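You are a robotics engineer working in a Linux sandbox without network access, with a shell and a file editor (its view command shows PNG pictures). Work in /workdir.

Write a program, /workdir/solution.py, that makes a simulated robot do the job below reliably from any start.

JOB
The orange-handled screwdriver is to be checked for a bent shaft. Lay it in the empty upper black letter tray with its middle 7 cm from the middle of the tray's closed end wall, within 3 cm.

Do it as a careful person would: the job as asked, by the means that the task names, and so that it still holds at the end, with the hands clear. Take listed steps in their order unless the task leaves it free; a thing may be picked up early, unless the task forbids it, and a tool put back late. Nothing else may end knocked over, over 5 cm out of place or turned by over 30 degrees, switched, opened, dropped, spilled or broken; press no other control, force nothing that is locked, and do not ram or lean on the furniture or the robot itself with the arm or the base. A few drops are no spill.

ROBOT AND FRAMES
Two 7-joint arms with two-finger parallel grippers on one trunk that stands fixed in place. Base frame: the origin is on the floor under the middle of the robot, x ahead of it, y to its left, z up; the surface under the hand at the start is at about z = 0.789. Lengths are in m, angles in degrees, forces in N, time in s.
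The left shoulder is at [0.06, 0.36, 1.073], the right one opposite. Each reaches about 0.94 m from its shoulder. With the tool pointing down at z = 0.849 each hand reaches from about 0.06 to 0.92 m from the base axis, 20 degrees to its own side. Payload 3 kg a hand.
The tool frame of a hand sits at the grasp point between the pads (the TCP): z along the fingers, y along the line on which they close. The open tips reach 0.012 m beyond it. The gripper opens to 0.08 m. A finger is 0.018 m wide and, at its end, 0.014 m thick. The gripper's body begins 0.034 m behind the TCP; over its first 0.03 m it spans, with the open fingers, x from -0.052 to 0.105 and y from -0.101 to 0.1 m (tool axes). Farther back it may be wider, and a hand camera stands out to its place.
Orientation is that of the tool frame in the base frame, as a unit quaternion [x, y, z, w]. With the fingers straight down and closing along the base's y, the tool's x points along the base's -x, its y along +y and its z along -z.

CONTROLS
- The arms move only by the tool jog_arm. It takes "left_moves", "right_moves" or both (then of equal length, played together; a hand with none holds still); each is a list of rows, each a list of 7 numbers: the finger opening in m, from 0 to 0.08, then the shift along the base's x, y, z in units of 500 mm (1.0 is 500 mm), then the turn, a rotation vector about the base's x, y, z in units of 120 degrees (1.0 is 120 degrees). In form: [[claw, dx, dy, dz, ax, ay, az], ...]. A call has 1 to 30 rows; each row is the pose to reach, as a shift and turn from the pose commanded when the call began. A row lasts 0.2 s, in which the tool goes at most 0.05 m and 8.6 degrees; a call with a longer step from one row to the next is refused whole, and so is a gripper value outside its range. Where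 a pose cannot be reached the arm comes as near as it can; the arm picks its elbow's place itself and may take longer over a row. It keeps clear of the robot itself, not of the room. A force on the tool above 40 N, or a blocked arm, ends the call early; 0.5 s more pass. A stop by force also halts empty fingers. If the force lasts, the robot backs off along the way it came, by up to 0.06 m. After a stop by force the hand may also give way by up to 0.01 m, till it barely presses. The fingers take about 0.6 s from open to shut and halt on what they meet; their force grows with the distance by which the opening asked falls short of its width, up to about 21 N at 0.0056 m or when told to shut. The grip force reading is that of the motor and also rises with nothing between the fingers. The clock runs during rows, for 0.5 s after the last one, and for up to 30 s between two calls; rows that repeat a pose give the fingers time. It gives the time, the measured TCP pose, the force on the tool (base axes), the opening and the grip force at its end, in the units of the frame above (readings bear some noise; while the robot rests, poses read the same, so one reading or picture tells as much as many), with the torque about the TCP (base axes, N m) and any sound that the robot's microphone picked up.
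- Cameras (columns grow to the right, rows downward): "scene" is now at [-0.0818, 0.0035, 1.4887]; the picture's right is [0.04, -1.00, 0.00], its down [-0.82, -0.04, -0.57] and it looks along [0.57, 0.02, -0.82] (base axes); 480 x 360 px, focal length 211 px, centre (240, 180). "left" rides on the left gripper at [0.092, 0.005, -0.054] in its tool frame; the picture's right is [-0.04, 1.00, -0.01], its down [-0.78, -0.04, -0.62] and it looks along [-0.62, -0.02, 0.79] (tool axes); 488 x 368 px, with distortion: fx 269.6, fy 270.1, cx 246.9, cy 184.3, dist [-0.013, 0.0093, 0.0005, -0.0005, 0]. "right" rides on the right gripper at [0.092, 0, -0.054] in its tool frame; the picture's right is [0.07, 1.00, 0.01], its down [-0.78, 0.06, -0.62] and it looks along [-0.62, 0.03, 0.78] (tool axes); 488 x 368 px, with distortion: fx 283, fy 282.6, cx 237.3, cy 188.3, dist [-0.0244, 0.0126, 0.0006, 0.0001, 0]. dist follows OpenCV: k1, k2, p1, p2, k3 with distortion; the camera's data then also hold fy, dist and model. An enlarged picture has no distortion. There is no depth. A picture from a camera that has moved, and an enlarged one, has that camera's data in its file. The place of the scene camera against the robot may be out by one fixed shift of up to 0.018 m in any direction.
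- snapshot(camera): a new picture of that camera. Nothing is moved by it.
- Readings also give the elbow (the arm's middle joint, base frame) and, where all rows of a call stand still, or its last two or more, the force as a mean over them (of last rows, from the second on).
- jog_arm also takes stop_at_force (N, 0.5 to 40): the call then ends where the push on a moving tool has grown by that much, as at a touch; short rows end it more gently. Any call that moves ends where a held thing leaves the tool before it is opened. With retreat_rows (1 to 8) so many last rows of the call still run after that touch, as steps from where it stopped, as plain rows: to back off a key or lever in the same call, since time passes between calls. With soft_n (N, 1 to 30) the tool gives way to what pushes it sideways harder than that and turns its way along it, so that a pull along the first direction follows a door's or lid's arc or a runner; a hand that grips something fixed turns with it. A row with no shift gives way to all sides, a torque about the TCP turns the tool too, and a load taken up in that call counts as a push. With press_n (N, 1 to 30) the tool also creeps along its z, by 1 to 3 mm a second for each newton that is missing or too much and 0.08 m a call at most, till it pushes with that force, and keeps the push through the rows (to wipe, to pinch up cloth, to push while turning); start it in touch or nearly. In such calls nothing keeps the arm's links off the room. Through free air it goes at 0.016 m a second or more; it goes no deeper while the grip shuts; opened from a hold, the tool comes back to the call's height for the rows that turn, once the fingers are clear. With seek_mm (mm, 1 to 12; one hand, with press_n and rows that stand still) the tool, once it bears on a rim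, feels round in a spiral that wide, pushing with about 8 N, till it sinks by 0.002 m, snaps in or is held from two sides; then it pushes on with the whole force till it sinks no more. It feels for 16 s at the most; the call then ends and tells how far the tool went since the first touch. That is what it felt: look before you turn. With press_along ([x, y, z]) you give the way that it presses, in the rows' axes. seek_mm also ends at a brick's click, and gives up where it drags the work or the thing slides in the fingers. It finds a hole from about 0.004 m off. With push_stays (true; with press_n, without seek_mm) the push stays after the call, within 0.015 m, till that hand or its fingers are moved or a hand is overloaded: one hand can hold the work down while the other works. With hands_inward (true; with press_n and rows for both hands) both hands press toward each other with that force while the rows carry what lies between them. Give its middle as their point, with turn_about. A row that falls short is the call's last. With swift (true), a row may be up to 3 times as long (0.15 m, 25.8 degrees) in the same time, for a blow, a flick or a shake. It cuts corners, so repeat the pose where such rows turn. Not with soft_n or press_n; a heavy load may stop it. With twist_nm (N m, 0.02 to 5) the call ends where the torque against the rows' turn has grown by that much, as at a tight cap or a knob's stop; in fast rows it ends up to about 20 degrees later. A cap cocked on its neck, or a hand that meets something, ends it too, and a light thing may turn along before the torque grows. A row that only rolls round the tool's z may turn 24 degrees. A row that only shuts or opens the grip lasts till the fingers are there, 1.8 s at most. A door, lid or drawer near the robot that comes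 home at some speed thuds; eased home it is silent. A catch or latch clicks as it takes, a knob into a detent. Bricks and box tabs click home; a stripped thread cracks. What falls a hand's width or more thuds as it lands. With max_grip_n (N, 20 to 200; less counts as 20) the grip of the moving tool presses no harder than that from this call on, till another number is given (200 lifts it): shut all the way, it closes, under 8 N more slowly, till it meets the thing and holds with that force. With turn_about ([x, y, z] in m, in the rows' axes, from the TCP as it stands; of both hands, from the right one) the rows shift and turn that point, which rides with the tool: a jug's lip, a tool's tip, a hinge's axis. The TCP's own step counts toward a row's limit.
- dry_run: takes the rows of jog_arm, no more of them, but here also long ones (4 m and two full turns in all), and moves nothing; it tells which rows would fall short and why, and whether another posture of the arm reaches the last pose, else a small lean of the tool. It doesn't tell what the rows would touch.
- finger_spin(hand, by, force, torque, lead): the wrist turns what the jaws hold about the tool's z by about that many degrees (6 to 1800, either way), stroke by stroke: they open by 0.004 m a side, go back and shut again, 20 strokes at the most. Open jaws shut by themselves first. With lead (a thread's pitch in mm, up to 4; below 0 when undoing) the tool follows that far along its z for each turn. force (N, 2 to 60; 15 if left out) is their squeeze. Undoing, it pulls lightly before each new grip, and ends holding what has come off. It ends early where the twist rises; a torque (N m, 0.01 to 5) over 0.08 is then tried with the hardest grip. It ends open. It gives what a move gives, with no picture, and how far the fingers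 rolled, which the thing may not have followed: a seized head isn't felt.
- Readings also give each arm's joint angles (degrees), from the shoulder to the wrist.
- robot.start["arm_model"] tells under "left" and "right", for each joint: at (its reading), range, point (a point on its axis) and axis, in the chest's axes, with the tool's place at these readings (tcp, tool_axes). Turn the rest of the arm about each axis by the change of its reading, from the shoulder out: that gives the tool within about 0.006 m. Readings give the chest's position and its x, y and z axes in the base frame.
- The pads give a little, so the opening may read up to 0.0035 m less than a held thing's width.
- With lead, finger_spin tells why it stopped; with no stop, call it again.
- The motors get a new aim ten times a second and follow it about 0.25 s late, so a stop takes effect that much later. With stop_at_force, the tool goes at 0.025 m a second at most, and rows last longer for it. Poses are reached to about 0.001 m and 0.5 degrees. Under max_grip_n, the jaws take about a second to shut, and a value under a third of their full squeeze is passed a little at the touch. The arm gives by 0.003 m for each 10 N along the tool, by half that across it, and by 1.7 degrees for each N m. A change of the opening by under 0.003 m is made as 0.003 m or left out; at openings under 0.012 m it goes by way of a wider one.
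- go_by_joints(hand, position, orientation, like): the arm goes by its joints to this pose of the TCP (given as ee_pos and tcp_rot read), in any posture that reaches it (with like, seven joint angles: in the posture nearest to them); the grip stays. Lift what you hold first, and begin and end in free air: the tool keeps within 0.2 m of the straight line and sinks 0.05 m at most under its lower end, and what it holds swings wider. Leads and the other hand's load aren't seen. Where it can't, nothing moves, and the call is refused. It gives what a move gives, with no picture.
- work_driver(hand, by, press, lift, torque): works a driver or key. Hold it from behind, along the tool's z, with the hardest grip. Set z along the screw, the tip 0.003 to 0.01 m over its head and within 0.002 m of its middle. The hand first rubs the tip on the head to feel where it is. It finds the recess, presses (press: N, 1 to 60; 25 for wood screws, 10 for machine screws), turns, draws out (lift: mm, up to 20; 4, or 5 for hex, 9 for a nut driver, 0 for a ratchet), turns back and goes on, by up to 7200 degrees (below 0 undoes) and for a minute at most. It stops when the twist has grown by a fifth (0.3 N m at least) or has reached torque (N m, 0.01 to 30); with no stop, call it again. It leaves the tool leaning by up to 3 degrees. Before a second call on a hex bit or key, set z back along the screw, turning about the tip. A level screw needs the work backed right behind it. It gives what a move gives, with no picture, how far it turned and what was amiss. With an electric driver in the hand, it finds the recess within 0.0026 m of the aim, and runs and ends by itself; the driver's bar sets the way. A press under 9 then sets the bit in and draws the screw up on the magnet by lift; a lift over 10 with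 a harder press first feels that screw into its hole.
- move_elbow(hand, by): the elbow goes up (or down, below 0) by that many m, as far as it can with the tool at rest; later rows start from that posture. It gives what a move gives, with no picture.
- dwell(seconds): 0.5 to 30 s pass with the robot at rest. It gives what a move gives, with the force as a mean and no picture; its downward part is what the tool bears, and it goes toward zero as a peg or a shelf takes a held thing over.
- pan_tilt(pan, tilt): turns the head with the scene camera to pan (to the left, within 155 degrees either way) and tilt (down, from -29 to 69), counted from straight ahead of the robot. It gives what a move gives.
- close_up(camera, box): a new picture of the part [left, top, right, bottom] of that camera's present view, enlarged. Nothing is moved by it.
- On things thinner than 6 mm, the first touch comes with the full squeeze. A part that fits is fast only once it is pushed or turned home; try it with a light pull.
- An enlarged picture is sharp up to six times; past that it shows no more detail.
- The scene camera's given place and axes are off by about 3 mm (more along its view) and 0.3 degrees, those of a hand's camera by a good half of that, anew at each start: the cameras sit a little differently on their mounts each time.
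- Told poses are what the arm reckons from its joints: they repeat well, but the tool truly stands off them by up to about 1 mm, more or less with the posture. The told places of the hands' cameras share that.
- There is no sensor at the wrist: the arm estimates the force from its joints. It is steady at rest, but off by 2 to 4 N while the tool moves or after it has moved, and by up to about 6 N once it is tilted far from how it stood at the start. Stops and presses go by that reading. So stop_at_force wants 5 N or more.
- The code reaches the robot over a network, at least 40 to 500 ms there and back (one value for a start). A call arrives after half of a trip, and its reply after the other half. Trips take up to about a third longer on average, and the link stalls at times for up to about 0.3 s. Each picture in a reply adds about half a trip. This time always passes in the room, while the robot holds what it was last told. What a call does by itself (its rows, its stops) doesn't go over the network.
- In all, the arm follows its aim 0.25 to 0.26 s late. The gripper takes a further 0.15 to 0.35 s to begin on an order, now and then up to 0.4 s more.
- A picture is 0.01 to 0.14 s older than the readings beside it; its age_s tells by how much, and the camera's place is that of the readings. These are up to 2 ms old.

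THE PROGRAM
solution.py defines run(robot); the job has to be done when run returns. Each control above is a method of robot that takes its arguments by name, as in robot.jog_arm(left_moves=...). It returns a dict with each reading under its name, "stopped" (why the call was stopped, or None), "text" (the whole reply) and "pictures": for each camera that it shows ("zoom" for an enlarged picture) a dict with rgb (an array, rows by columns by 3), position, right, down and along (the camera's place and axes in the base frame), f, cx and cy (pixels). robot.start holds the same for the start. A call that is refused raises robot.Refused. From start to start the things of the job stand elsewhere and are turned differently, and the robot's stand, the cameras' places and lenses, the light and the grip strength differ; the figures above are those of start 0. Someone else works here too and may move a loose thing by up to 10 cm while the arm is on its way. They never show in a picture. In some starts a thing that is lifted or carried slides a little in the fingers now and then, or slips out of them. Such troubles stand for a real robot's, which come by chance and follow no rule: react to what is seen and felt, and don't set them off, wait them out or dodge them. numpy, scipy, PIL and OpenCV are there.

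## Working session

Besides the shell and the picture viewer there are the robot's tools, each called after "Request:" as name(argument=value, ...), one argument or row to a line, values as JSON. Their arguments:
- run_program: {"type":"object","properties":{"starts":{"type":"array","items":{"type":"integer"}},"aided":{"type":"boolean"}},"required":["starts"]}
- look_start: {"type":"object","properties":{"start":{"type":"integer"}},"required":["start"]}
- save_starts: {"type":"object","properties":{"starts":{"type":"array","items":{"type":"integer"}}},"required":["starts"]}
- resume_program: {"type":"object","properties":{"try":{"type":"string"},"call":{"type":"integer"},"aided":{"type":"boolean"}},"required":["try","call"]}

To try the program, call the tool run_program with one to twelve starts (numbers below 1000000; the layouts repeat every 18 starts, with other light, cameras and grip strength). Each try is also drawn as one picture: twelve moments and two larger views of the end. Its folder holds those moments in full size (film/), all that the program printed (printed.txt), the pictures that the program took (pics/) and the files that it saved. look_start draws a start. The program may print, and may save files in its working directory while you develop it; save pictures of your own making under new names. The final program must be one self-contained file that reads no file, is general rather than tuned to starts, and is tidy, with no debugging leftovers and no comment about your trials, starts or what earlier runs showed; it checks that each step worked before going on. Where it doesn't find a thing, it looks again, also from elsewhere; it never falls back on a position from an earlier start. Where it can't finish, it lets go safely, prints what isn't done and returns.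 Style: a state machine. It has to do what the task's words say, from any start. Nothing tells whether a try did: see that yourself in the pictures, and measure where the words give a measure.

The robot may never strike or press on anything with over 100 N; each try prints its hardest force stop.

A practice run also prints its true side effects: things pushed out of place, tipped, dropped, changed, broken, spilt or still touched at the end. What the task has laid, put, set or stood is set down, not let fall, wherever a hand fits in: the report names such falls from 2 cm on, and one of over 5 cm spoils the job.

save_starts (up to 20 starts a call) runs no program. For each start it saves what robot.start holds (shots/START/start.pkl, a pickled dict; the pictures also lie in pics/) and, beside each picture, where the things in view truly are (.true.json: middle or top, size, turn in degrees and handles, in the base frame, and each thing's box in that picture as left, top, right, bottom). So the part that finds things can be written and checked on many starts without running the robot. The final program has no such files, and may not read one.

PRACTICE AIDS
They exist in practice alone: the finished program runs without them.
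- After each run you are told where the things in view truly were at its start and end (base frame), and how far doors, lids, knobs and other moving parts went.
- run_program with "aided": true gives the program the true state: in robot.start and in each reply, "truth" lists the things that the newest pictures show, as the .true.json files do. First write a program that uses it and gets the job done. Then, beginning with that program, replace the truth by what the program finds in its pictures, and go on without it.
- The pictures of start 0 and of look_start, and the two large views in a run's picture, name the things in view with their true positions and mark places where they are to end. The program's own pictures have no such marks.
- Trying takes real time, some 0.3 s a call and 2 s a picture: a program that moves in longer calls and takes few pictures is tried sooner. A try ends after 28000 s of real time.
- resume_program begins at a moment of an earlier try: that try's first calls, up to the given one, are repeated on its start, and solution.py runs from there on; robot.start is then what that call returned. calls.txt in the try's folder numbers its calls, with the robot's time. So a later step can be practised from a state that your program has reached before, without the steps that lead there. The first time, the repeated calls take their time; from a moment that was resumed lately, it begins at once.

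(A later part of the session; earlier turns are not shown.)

View /workdir/runs/024_start3012/film.png

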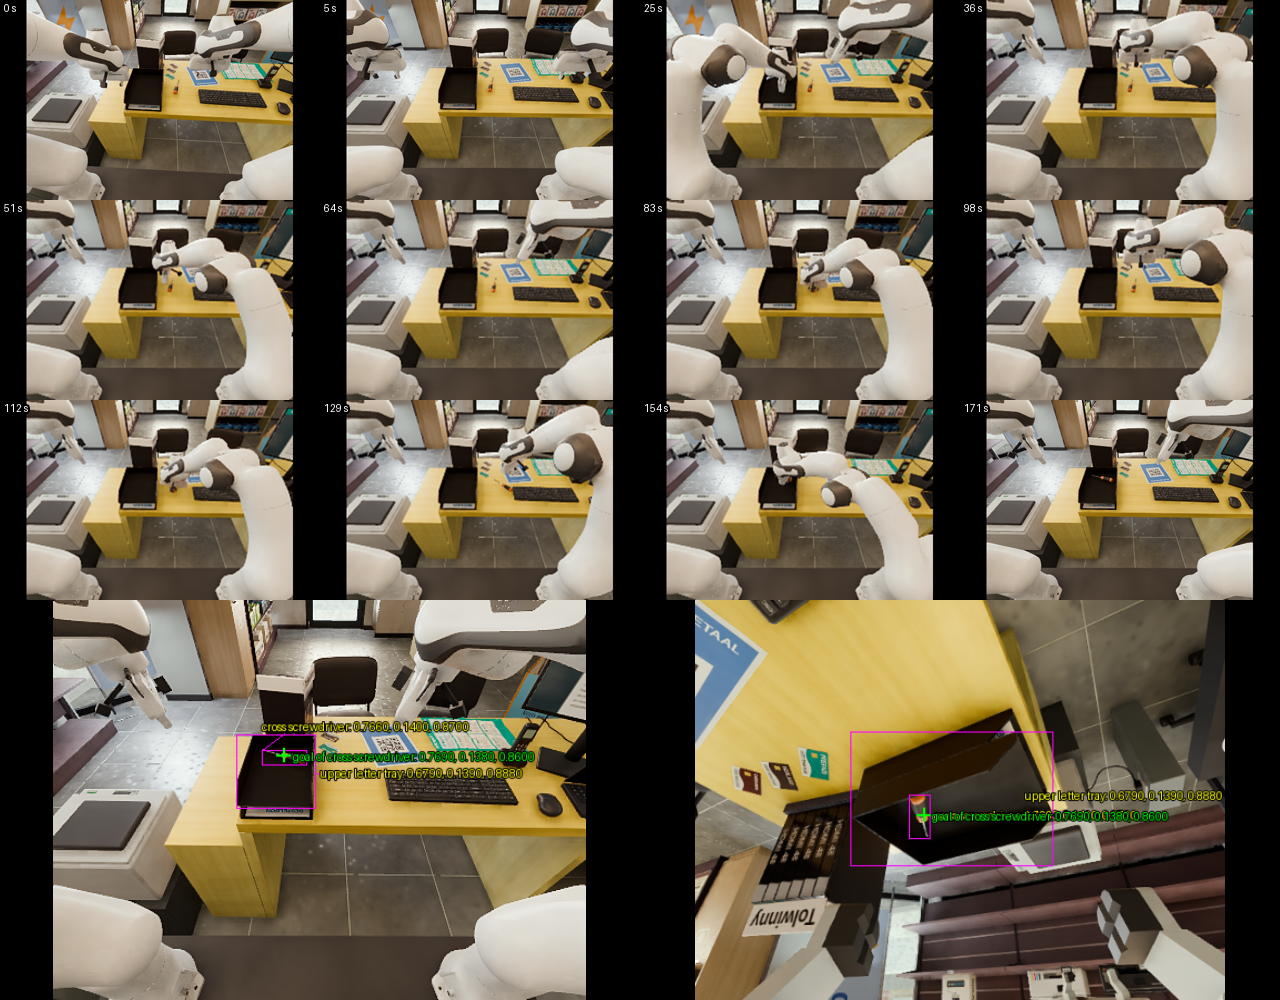

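Request:
run_program(
  starts=[3018,3019,3020,3021,3022,3023,3025,3027,3030,3035],
)

```text
start 3018: the program ran to its end; ended at 110 s after 59 calls; force stops 0; side effects: none; picture: runs/025_start3018/film.png
truly, at the start (base frame, m): cross screwdriver middle [0.605, -0.086, 0.709], turned 9.0 degrees; upper letter tray inside top [0.613, 0.116, 0.754], turned 1.0 degrees; upper letter tray middle [0.613, 0.116, 0.778], turned 1.0 degrees; keyboard middle [0.593, -0.408, 0.708], turned -73.0 degrees; lower letter tray middle [0.613, 0.116, 0.723], turned 1.0 degrees; HDMI cable box middle [0.863, 0.138, 0.815], turned 68.0 degrees; order form middle [0.613, 0.116, 0.699], its own corners [[0.751, 0.021, 0.699], [0.749, 0.214, 0.699], [0.476, 0.212, 0.699], [0.477, 0.018, 0.698]], 100% lying open; HDMI cable box middle [0.888, 0.128, 0.815], turned 68.0 degrees; HDMI cable box middle [0.913, 0.118, 0.815], turned 68.0 degrees; payment leaflet middle [0.875, -0.287, 0.696], its own corners [[1.027, -0.357, 0.696], [0.992, -0.167, 0.696], [0.723, -0.217, 0.696], [0.758, -0.407, 0.696]], 100% lying open; cable display middle [0.92, 0.113, 0.834], turned 68.0 degrees; HDMI cable box middle [0.938, 0.109, 0.815], turned 68.0 degrees; prepaid card middle [0.824, -0.068, 0.696], turned 15.0 degrees; HDMI cable box middle [0.963, 0.099, 0.815], turned 68.0 degrees
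truly, at the end (base frame, m): cross screwdriver middle [0.689, 0.117, 0.767], turned 65.0 degrees; upper letter tray inside top [0.614, 0.116, 0.754], turned 1.0 degrees; upper letter tray middle [0.614, 0.116, 0.778], turned 1.0 degrees
Done: the screwdriver lies in the upper tray, 0.1 cm from the place asked for.

start 3019: the program ran to its end; ended at 88 s after 44 calls; force stops 0; side effects: none; picture: runs/025_start3019/film.png
truly, at the start (base frame, m): cross screwdriver middle [0.688, -0.13, 0.818], turned 2.0 degrees; upper letter tray inside top [0.585, 0.162, 0.867], turned 7.0 degrees; upper letter tray middle [0.585, 0.162, 0.896], turned 7.0 degrees; lower letter tray middle [0.585, 0.162, 0.832], turned 7.0 degrees; order form middle [0.585, 0.162, 0.804], its own corners [[0.754, 0.071, 0.804], [0.727, 0.291, 0.805], [0.416, 0.253, 0.805], [0.443, 0.033, 0.804]], 100% lying open; keyboard middle [0.651, -0.468, 0.815], turned -85.0 degrees; HDMI cable box middle [0.867, 0.173, 0.938], turned 107.0 degrees; prepaid card middle [0.838, -0.032, 0.801], turned 53.0 degrees; payment leaflet middle [0.934, -0.264, 0.801], its own corners [[1.116, -0.324, 0.801], [1.052, -0.112, 0.801], [0.752, -0.203, 0.801], [0.817, -0.415, 0.801]], 100% lying open
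truly, at the end (base frame, m): cross screwdriver middle [0.676, 0.171, 0.884], turned 64.0 degrees; upper letter tray inside top [0.585, 0.162, 0.867], turned 7.0 degrees; upper letter tray middle [0.585, 0.162, 0.896], turned 7.0 degrees
Done: the screwdriver lies in the upper tray, 0.3 cm from the place asked for.

start 3020: the program ran to its end; ended at 171 s after 89 calls; force stops 0; side effects: none; picture: runs/025_start3020/film.png
truly, at the start (base frame, m): 
truly, at the end (base frame, m): cross screwdriver middle [0.695, 0.054, 0.865], turned -71.0 degrees; upper letter tray inside top [0.617, 0.062, 0.848], turned -5.0 degrees; upper letter tray middle [0.617, 0.062, 0.876], turned -5.0 degrees
grasp: the screwdriver is no longer where it was
carry: the screwdriver slipped out of the fingers
carry: the screwdriver slipped out of the fingers
Done: the screwdriver lies in the upper tray, 1.2 cm from the place asked for.

start 3021: the program ran to its end; ended at 124 s after 58 calls; force stops 0; side effects: none; picture: runs/025_start3021/film.png
truly, at the start (base frame, m): cross screwdriver middle [0.691, -0.143, 0.749], turned 0.0 degrees; upper letter tray inside top [0.639, 0.047, 0.796], turned -6.0 degrees; upper letter tray middle [0.639, 0.047, 0.822], turned -6.0 degrees; lower letter tray middle [0.639, 0.047, 0.763], turned -6.0 degrees; order form middle [0.639, 0.047, 0.738], its own corners [[0.772, -0.07, 0.737], [0.794, 0.133, 0.738], [0.507, 0.164, 0.738], [0.485, -0.039, 0.737]], 100% lying open; HDMI cable box middle [0.912, 0.036, 0.861], turned 67.0 degrees; keyboard middle [0.591, -0.52, 0.747], turned -93.0 degrees; HDMI cable box middle [0.938, 0.025, 0.861], turned 67.0 degrees;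 prepaid card middle [0.836, -0.116, 0.735], turned -136.0 degrees; HDMI cable box middle [0.964, 0.014, 0.861], turned 67.0 degrees
truly, at the end (base frame, m): cross screwdriver middle [0.722, 0.04, 0.811], turned 48.0 degrees; upper letter tray inside top [0.639, 0.047, 0.796], turned -6.0 degrees; upper letter tray middle [0.639, 0.047, 0.822], turned -6.0 degrees
Done: the screwdriver lies in the upper tray, 0.2 cm from the place asked for.

start 3022: the program ran to its end; ended at 87 s after 48 calls; force stops 0; side effects: none; picture: runs/025_start3022/film.png
truly, at the start (base frame, m): cross screwdriver middle [0.869, -0.104, 0.815], turned 6.0 degrees; upper letter tray inside top [0.65, 0.179, 0.865], turned 6.0 degrees; upper letter tray middle [0.65, 0.179, 0.893], turned 6.0 degrees; keyboard middle [0.703, -0.443, 0.813], turned -86.0 degrees; lower letter tray middle [0.65, 0.179, 0.83], turned 6.0 degrees; order form middle [0.65, 0.179, 0.803], its own corners [[0.815, 0.086, 0.802], [0.792, 0.304, 0.803], [0.485, 0.272, 0.803], [0.507, 0.055, 0.802]], 100% lying open; HDMI cable box middle [0.937, 0.225, 0.934], turned 94.0 degrees; payment leaflet middle [0.986, -0.246, 0.799], its own corners [[1.165, -0.309, 0.799], [1.105, -0.099, 0.799], [0.808, -0.184, 0.8], [0.867, -0.394, 0.8]], 100% lying open
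truly, at the end (base frame, m): cross screwdriver middle [0.744, 0.187, 0.88], turned 67.0 degrees; upper letter tray inside top [0.65, 0.179, 0.865], turned 6.0 degrees; upper letter tray middle [0.65, 0.179, 0.893], turned 6.0 degrees
Done: the screwdriver lies in the upper tray, 0.2 cm from the place asked for.

start 3023: the program ran to its end; ended at 132 s after 58 calls; force stops 0; side effects: none; picture: runs/025_start3023/film.png
truly, at the start (base frame, m): cross screwdriver middle [0.846, -0.071, 0.764], turned -6.0 degrees; upper letter tray inside top [0.629, 0.146, 0.811], turned 7.0 degrees; upper letter tray middle [0.629, 0.146, 0.837], turned 7.0 degrees; lower letter tray middle [0.629, 0.146, 0.778], turned 7.0 degrees; order form middle [0.629, 0.146, 0.753], its own corners [[0.785, 0.061, 0.752], [0.761, 0.264, 0.753], [0.474, 0.232, 0.753], [0.497, 0.028, 0.752]], 100% lying open; HDMI cable box middle [0.878, 0.181, 0.876], turned 82.0 degrees; keyboard middle [0.669, -0.409, 0.762], turned -96.0 degrees; HDMI cable box middle [0.906, 0.176, 0.876], turned 82.0 degrees; cable display middle [0.942, 0.169, 0.896], turned 82.0 degrees; HDMI cable box middle [0.934, 0.172, 0.876], turned 82.0 degrees; prepaid card middle [0.865, 0.012, 0.75], turned 70.0 degrees; HDMI cable box middle [0.962, 0.168, 0.876], turned 82.0 degrees
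truly, at the end (base frame, m): cross screwdriver middle [0.704, 0.157, 0.823], turned 75.0 degrees; upper letter tray inside top [0.63, 0.147, 0.811], turned 7.0 degrees; upper letter tray middle [0.63, 0.147, 0.837], turned 7.0 degrees
carry: the screwdriver slipped out of the fingers
Done: the screwdriver lies in the upper tray, 0.2 cm from the place asked for.

start 3025: the program ran to its end; ended at 119 s after 56 calls; force stops 0; side effects: none; picture: runs/025_start3025/film.png
truly, at the start (base frame, m): cross screwdriver middle [0.516, 0.02, 0.797], turned 12.0 degrees; upper letter tray inside top [0.576, 0.19, 0.846], turned 5.0 degrees; upper letter tray middle [0.576, 0.19, 0.874], turned 5.0 degrees; prepaid card middle [0.809, 0.049, 0.781], turned 48.0 degrees; lower letter tray middle [0.576, 0.19, 0.812], turned 5.0 degrees; top-up card middle [0.882, 0.007, 0.781], turned 111.0 degrees; order form middle [0.576, 0.19, 0.784], its own corners [[0.737, 0.094, 0.784], [0.72, 0.311, 0.784], [0.414, 0.287, 0.784], [0.431, 0.07, 0.784]], 100% lying open; payment leaflet middle [0.9, -0.24, 0.781], its own corners [[1.076, -0.307, 0.781], [1.022, -0.097, 0.781], [0.724, -0.174, 0.781], [0.779, -0.384, 0.781]], 100% lying open; keyboard middle [0.614, -0.429, 0.794], turned -87.0 degrees; HDMI cable box middle [0.831, 0.229, 0.915], turned 95.0 degrees; HDMI cable box middle [0.861, 0.232, 0.915], turned 95.0 degrees; HDMI cable box middle [0.891, 0.235, 0.915], turned 95.0 degrees
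truly, at the end (base frame, m): cross screwdriver middle [0.658, 0.198, 0.862], turned 63.0 degrees; upper letter tray inside top [0.576, 0.19, 0.846], turned 4.0 degrees; upper letter tray middle [0.576, 0.19, 0.874], turned 4.0 degrees
nudge: the screwdriver is no longer where it was
Done: the screwdriver lies in the upper tray, 0.4 cm from the place asked for.

start 3027: the program ran to its end; ended at 122 s after 59 calls; force stops 0; side effects: none; picture: runs/025_start3027/film.png
truly, at the start (base frame, m): cross screwdriver middle [0.547, -0.117, 0.809], turned 12.0 degrees; upper letter tray inside top [0.646, 0.063, 0.859], turned -2.0 degrees; upper letter tray middle [0.646, 0.063, 0.887], turned -2.0 degrees; lower letter tray middle [0.646, 0.063, 0.825], turned -2.0 degrees; order form middle [0.646, 0.063, 0.797], its own corners [[0.796, -0.052, 0.797], [0.804, 0.166, 0.798], [0.496, 0.177, 0.798], [0.488, -0.041, 0.797]], 100% lying open; prepaid card middle [0.878, -0.127, 0.794], turned 41.0 degrees; keyboard middle [0.614, -0.559, 0.807], turned -94.0 degrees; payment leaflet middle [0.92, -0.404, 0.794], its own corners [[1.088, -0.49, 0.794], [1.057, -0.274, 0.794], [0.752, -0.317, 0.794], [0.783, -0.533, 0.794]], 100% lying open; HDMI cable box middle [0.916, 0.064, 0.929], turned 61.0 degrees
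truly, at the end (base frame, m): cross screwdriver middle [0.73, 0.062, 0.874], turned 54.0 degrees; upper letter tray inside top [0.646, 0.063, 0.859], turned -2.0 degrees; upper letter tray middle [0.646, 0.063, 0.887], turned -2.0 degrees
Done: the screwdriver lies in the upper tray, 0.8 cm from the place asked for.

start 3030: the program ran to its end; ended at 153 s after 82 calls; force stops 0; side effects: none; picture: runs/025_start3030/film.png
truly, at the start (base frame, m): cross screwdriver middle [0.779, -0.095, 0.809], turned -12.0 degrees; upper letter tray inside top [0.678, 0.139, 0.86], turned -1.0 degrees; upper letter tray middle [0.678, 0.139, 0.888], turned -1.0 degrees; keyboard middle [0.66, -0.482, 0.808], turned -93.0 degrees; lower letter tray middle [0.678, 0.139, 0.826], turned -1.0 degrees; order form middle [0.678, 0.139, 0.798], its own corners [[0.831, 0.028, 0.798], [0.833, 0.245, 0.798], [0.526, 0.249, 0.798], [0.523, 0.032, 0.798]], 100% lying open; HDMI cable box middle [0.952, 0.137, 0.929], turned 78.0 degrees; HDMI cable box middle [0.982, 0.131, 0.929], turned 78.0 degrees; payment leaflet middle [0.962, -0.32, 0.795], its own corners [[1.131, -0.402, 0.795], [1.096, -0.188, 0.795], [0.793, -0.237, 0.795], [0.828, -0.452, 0.795]], 100% lying open; prepaid card middle [0.925, -0.045, 0.795], turned 44.0 degrees; HDMI cable box middle [1.011, 0.125, 0.929], turned 78.0 degrees; cable display middle [1.02, 0.121, 0.95], turned 78.0 degrees
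truly, at the end (base frame, m): cross screwdriver middle [0.771, 0.141, 0.874], turned 65.0 degrees; upper letter tray inside top [0.679, 0.139, 0.86], turned -1.0 degrees; upper letter tray middle [0.679, 0.139, 0.888], turned -1.0 degrees
carry: the screwdriver slipped out of the fingers
Done: the screwdriver lies in the upper tray, 0.3 cm from the place asked for.

start 3035: the program ran to its end; ended at 90 s after 48 calls; force stops 0; side effects: none; picture: runs/025_start3035/film.png
truly, at the start (base frame, m): cross screwdriver middle [0.652, -0.175, 0.724], turned 17.0 degrees; upper letter tray inside top [0.677, 0.073, 0.767], turned -2.0 degrees; upper letter tray middle [0.677, 0.073, 0.792], turned -2.0 degrees; lower letter tray middle [0.677, 0.073, 0.736], turned -2.0 degrees; order form middle [0.677, 0.073, 0.712], its own corners [[0.811, -0.03, 0.712], [0.818, 0.165, 0.712], [0.542, 0.176, 0.712], [0.535, -0.019, 0.711]], 100% lying open; keyboard middle [0.629, -0.462, 0.721], turned -96.0 degrees; HDMI cable box middle [0.914, 0.062, 0.829], turned 91.0 degrees; HDMI cable box middle [0.941, 0.062, 0.829], turned 91.0 degrees; HDMI cable box middle [0.968, 0.063, 0.829], turned 91.0 degrees; cable display middle [0.977, 0.061, 0.848], turned 91.0 degrees; HDMI cable box middle [0.995, 0.063, 0.829], turned 91.0 degrees
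truly, at the end (base frame, m): cross screwdriver middle [0.756, 0.069, 0.782], turned 47.0 degrees; upper letter tray inside top [0.677, 0.073, 0.767], turned -2.0 degrees; upper letter tray middle [0.677, 0.073, 0.792], turned -2.0 degrees
Done: the screwdriver lies in the upper tray, 0.4 cm from the place asked for.
```

```bash
cd /workdir; python3 - <<'E'
import glob,cv2,numpy as np
ims=[]
for d in sorted(glob.glob('runs/024_*')+glob.glob('runs/025_*')):
    im=cv2.imread(d+'/film.png')[600:1000,0:640]
    g=(im[...,1]>230)&(im[...,0]<60)&(im[...,2]<60)
    ys,xs=np.nonzero(g); x0=max(xs.min()-60,0); y0=max(int(np.median(ys))-45,0)
    c=cv2.copyMakeBorder(im,0,100,0,400,cv2.BORDER_CONSTANT)[y0:y0+90,x0:x0+330]
    c=cv2.resize(c,None,fx=1.6,fy=1.6,interpolation=cv2.INTER_CUBIC)
    cv2.rectangle(c,(0,0),(50,18),(0,0,0),-1); cv2.putText(c,d[-4:],(3,14),0,.5,(255,255,255),1); ims.append(c)
while len(ims)%3: ims.append(0*ims[0])
cv2.imwrite('dev/ends.png',np.vstack([np.hstack(ims[i:i+3]) for i in range(0,len(ims),3)]))
E
for d in runs/024_* runs/025_*; do echo "${d##*start} slips $(grep -c slipped $d/printed.txt) moved $(grep -c 'no longer' $d/printed.txt) other $(grep -v -c -E 'slipped|no longer|^Done' $d/printed.txt) same $(cmp -s $d/solution.py solution.py && echo y)"; done
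```

```text
3006 slips 0 moved 0 other 0 same y
3007 slips 0 moved 0 other 0 same y
3008 slips 0 moved 1 other 0 same y
3009 slips 0 moved 0 other 0 same y
3010 slips 0 moved 0 other 0 same y
3011 slips 0 moved 0 other 0 same y
3012 slips 2 moved 0 other 0 same y
3013 slips 0 moved 0 other 0 same y
3014 slips 0 moved 0 other 0 same y
3015 slips 0 moved 0 other 0 same y
3016 slips 0 moved 0 other 0 same y
3017 slips 1 moved 0 other 0 same y
3018 slips 0 moved 0 other 0 same y
3019 slips 0 moved 0 other 0 same y
3020 slips 2 moved 1 other 0 same y
3021 slips 0 moved 0 other 0 same y
3022 slips 0 moved 0 other 0 same y
3023 slips 1 moved 0 other 0 same y
3025 slips 0 moved 1 other 0 same y
3027 slips 0 moved 0 other 0 same y
3030 slips 1 moved 0 other 0 same y
3035 slips 0 moved 0 other 0 same y
```

View /workdir/dev/ends.png

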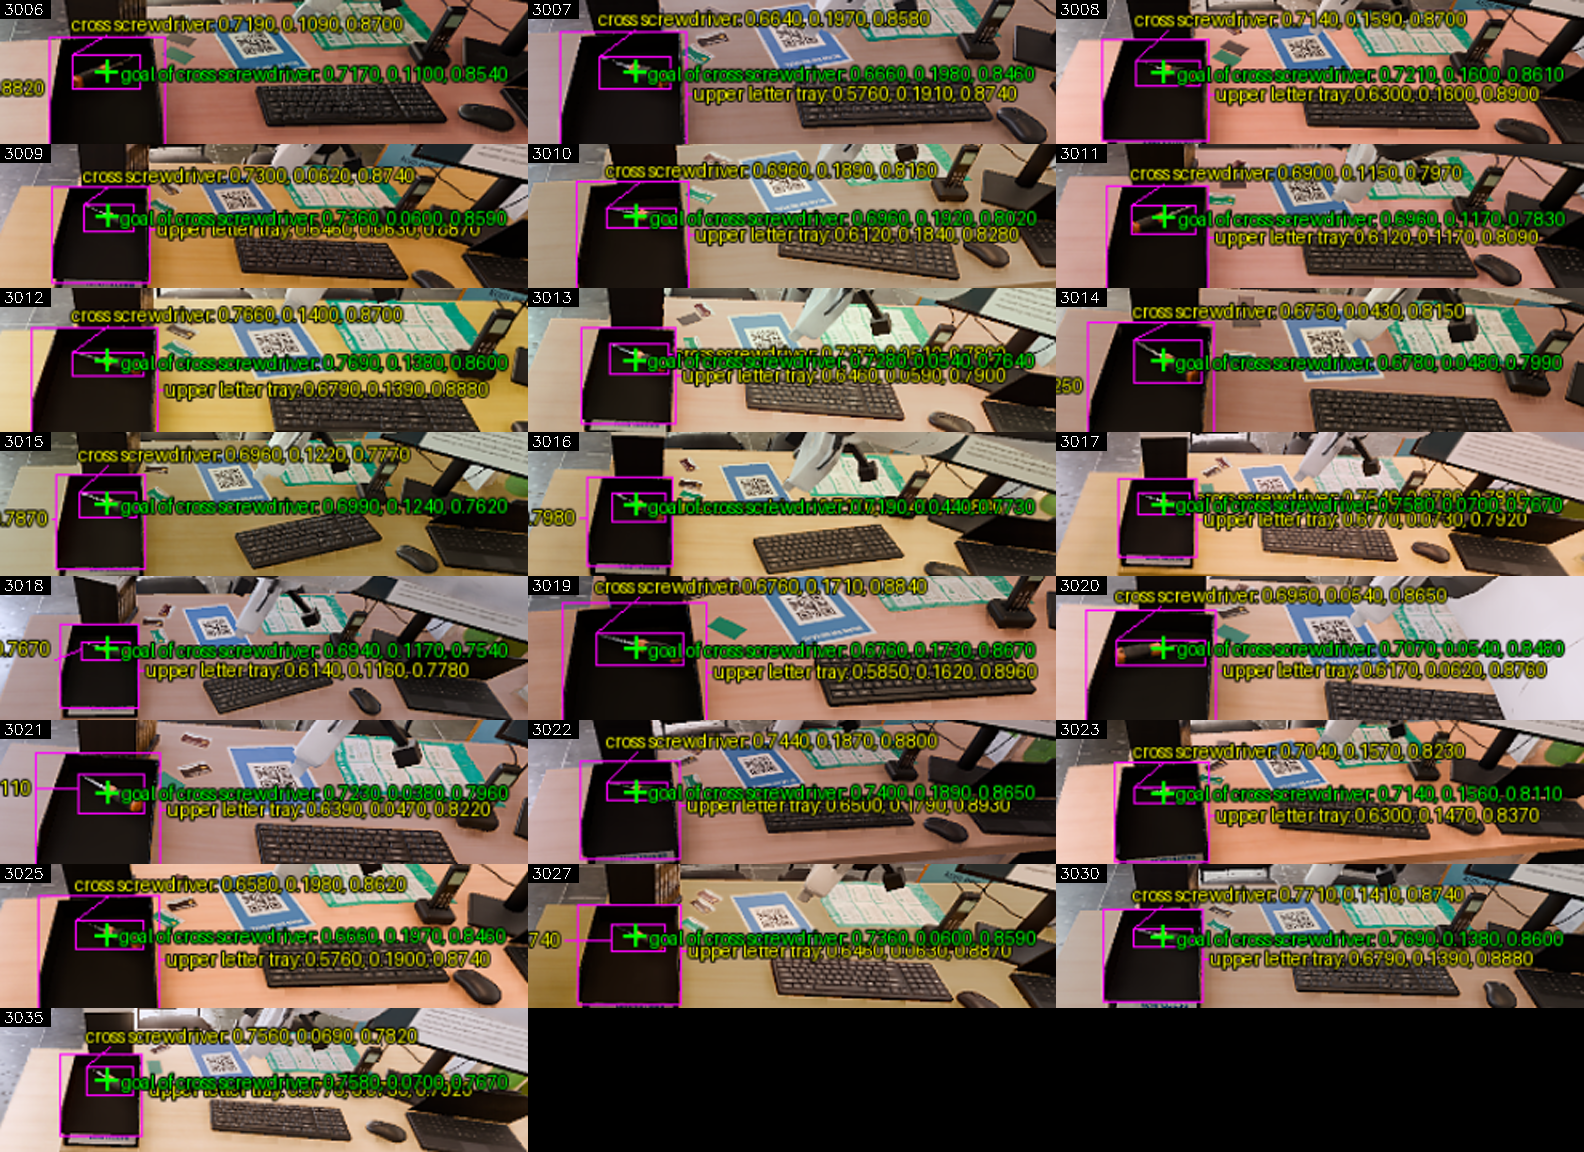

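View /workdir/runs/025_start3020/film.png

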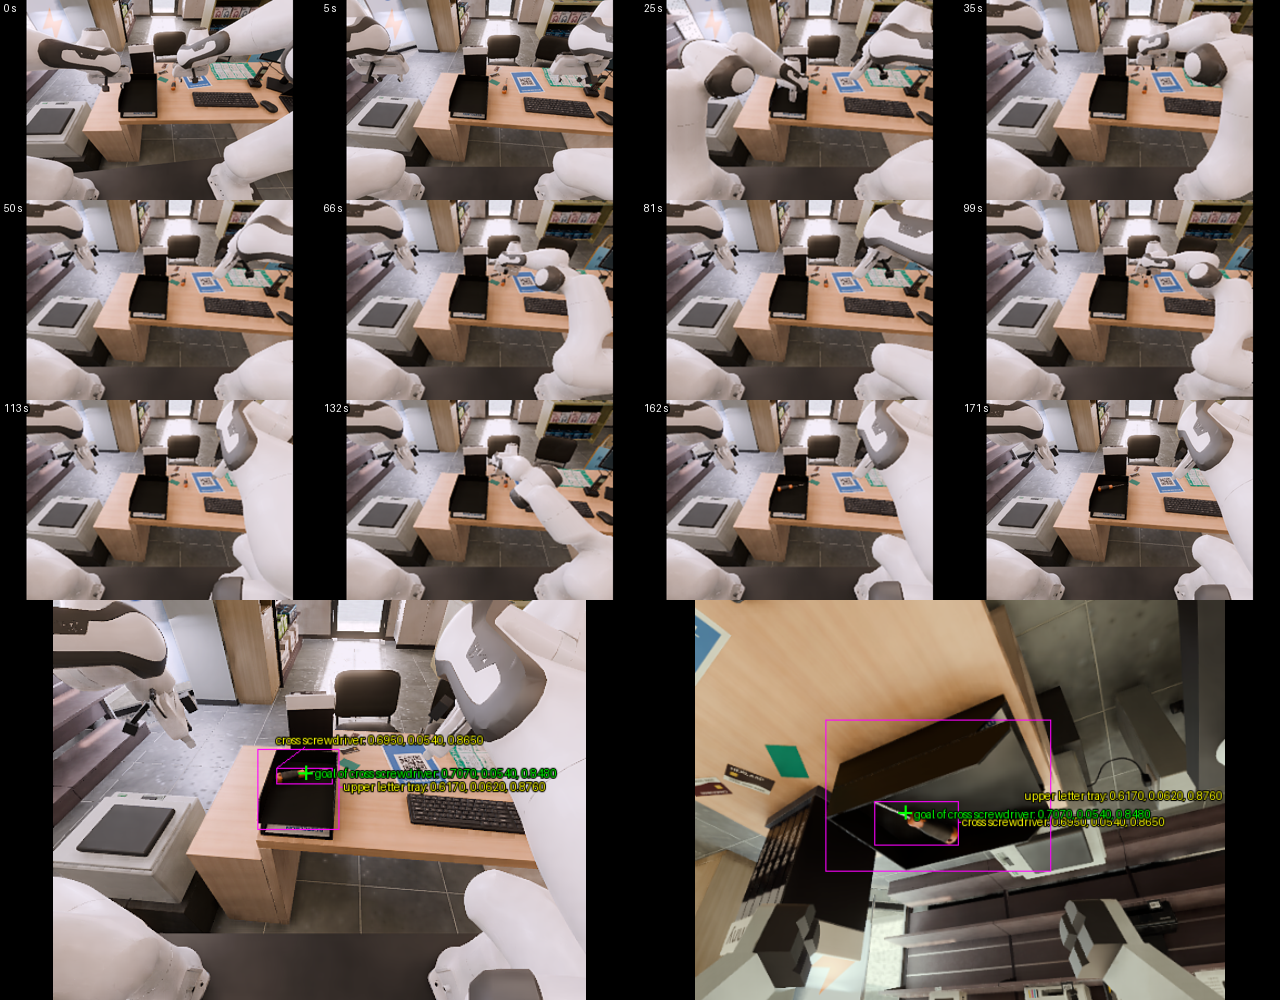

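```bash
cd /workdir; cmp solution.py runs/025_start3020/solution.py && echo same; grep -n "#" solution.py | grep -v -- "-----"; grep -n -E "^import|^from|print\(" solution.py
```

```text
same
100:    # The part of a side wall that looks dark; its glossy top edge does not.
683:        self.load = None  # the screwdriver in the tool's frame, while it is held
833:# A grip is the tool's pose in the screwdriver's frame. The hand may roll about the round handle with any grip.
834:# An interim pick only serves to lay the screwdriver where it can be taken better.
858:    # Cost, opening, station, offset, slant: both fingers as a fence, close together, one alone, slanted for reach.
1063:WELL_LAID = 0.018  # farther off than this, it is laid again if a hand can take it as it lies
1064:JUST_LAID = 0.024  # the 3 cm that are allowed, less the error of measuring
1078:        self.doubted = None  # the sighting that the last close look did not bear out
2:import contextlib
3:import copy
4:import heapq
5:import itertools
6:from collections import namedtuple
7:from dataclasses import dataclass, replace
9:import cv2
10:import numpy as np
11:from scipy import ndimage, optimize, spatial
12:from scipy.spatial.transform import Rotation
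1089:                print(f"{state.__name__}: {setback}")
1354:        print(f"Done: the screwdriver lies in the upper tray, {100 * self.miss:.1f} cm from the place asked for.")
1369:        print(f"Not done: the screwdriver is not laid at its place in the upper tray, as {self.trouble}.")
```

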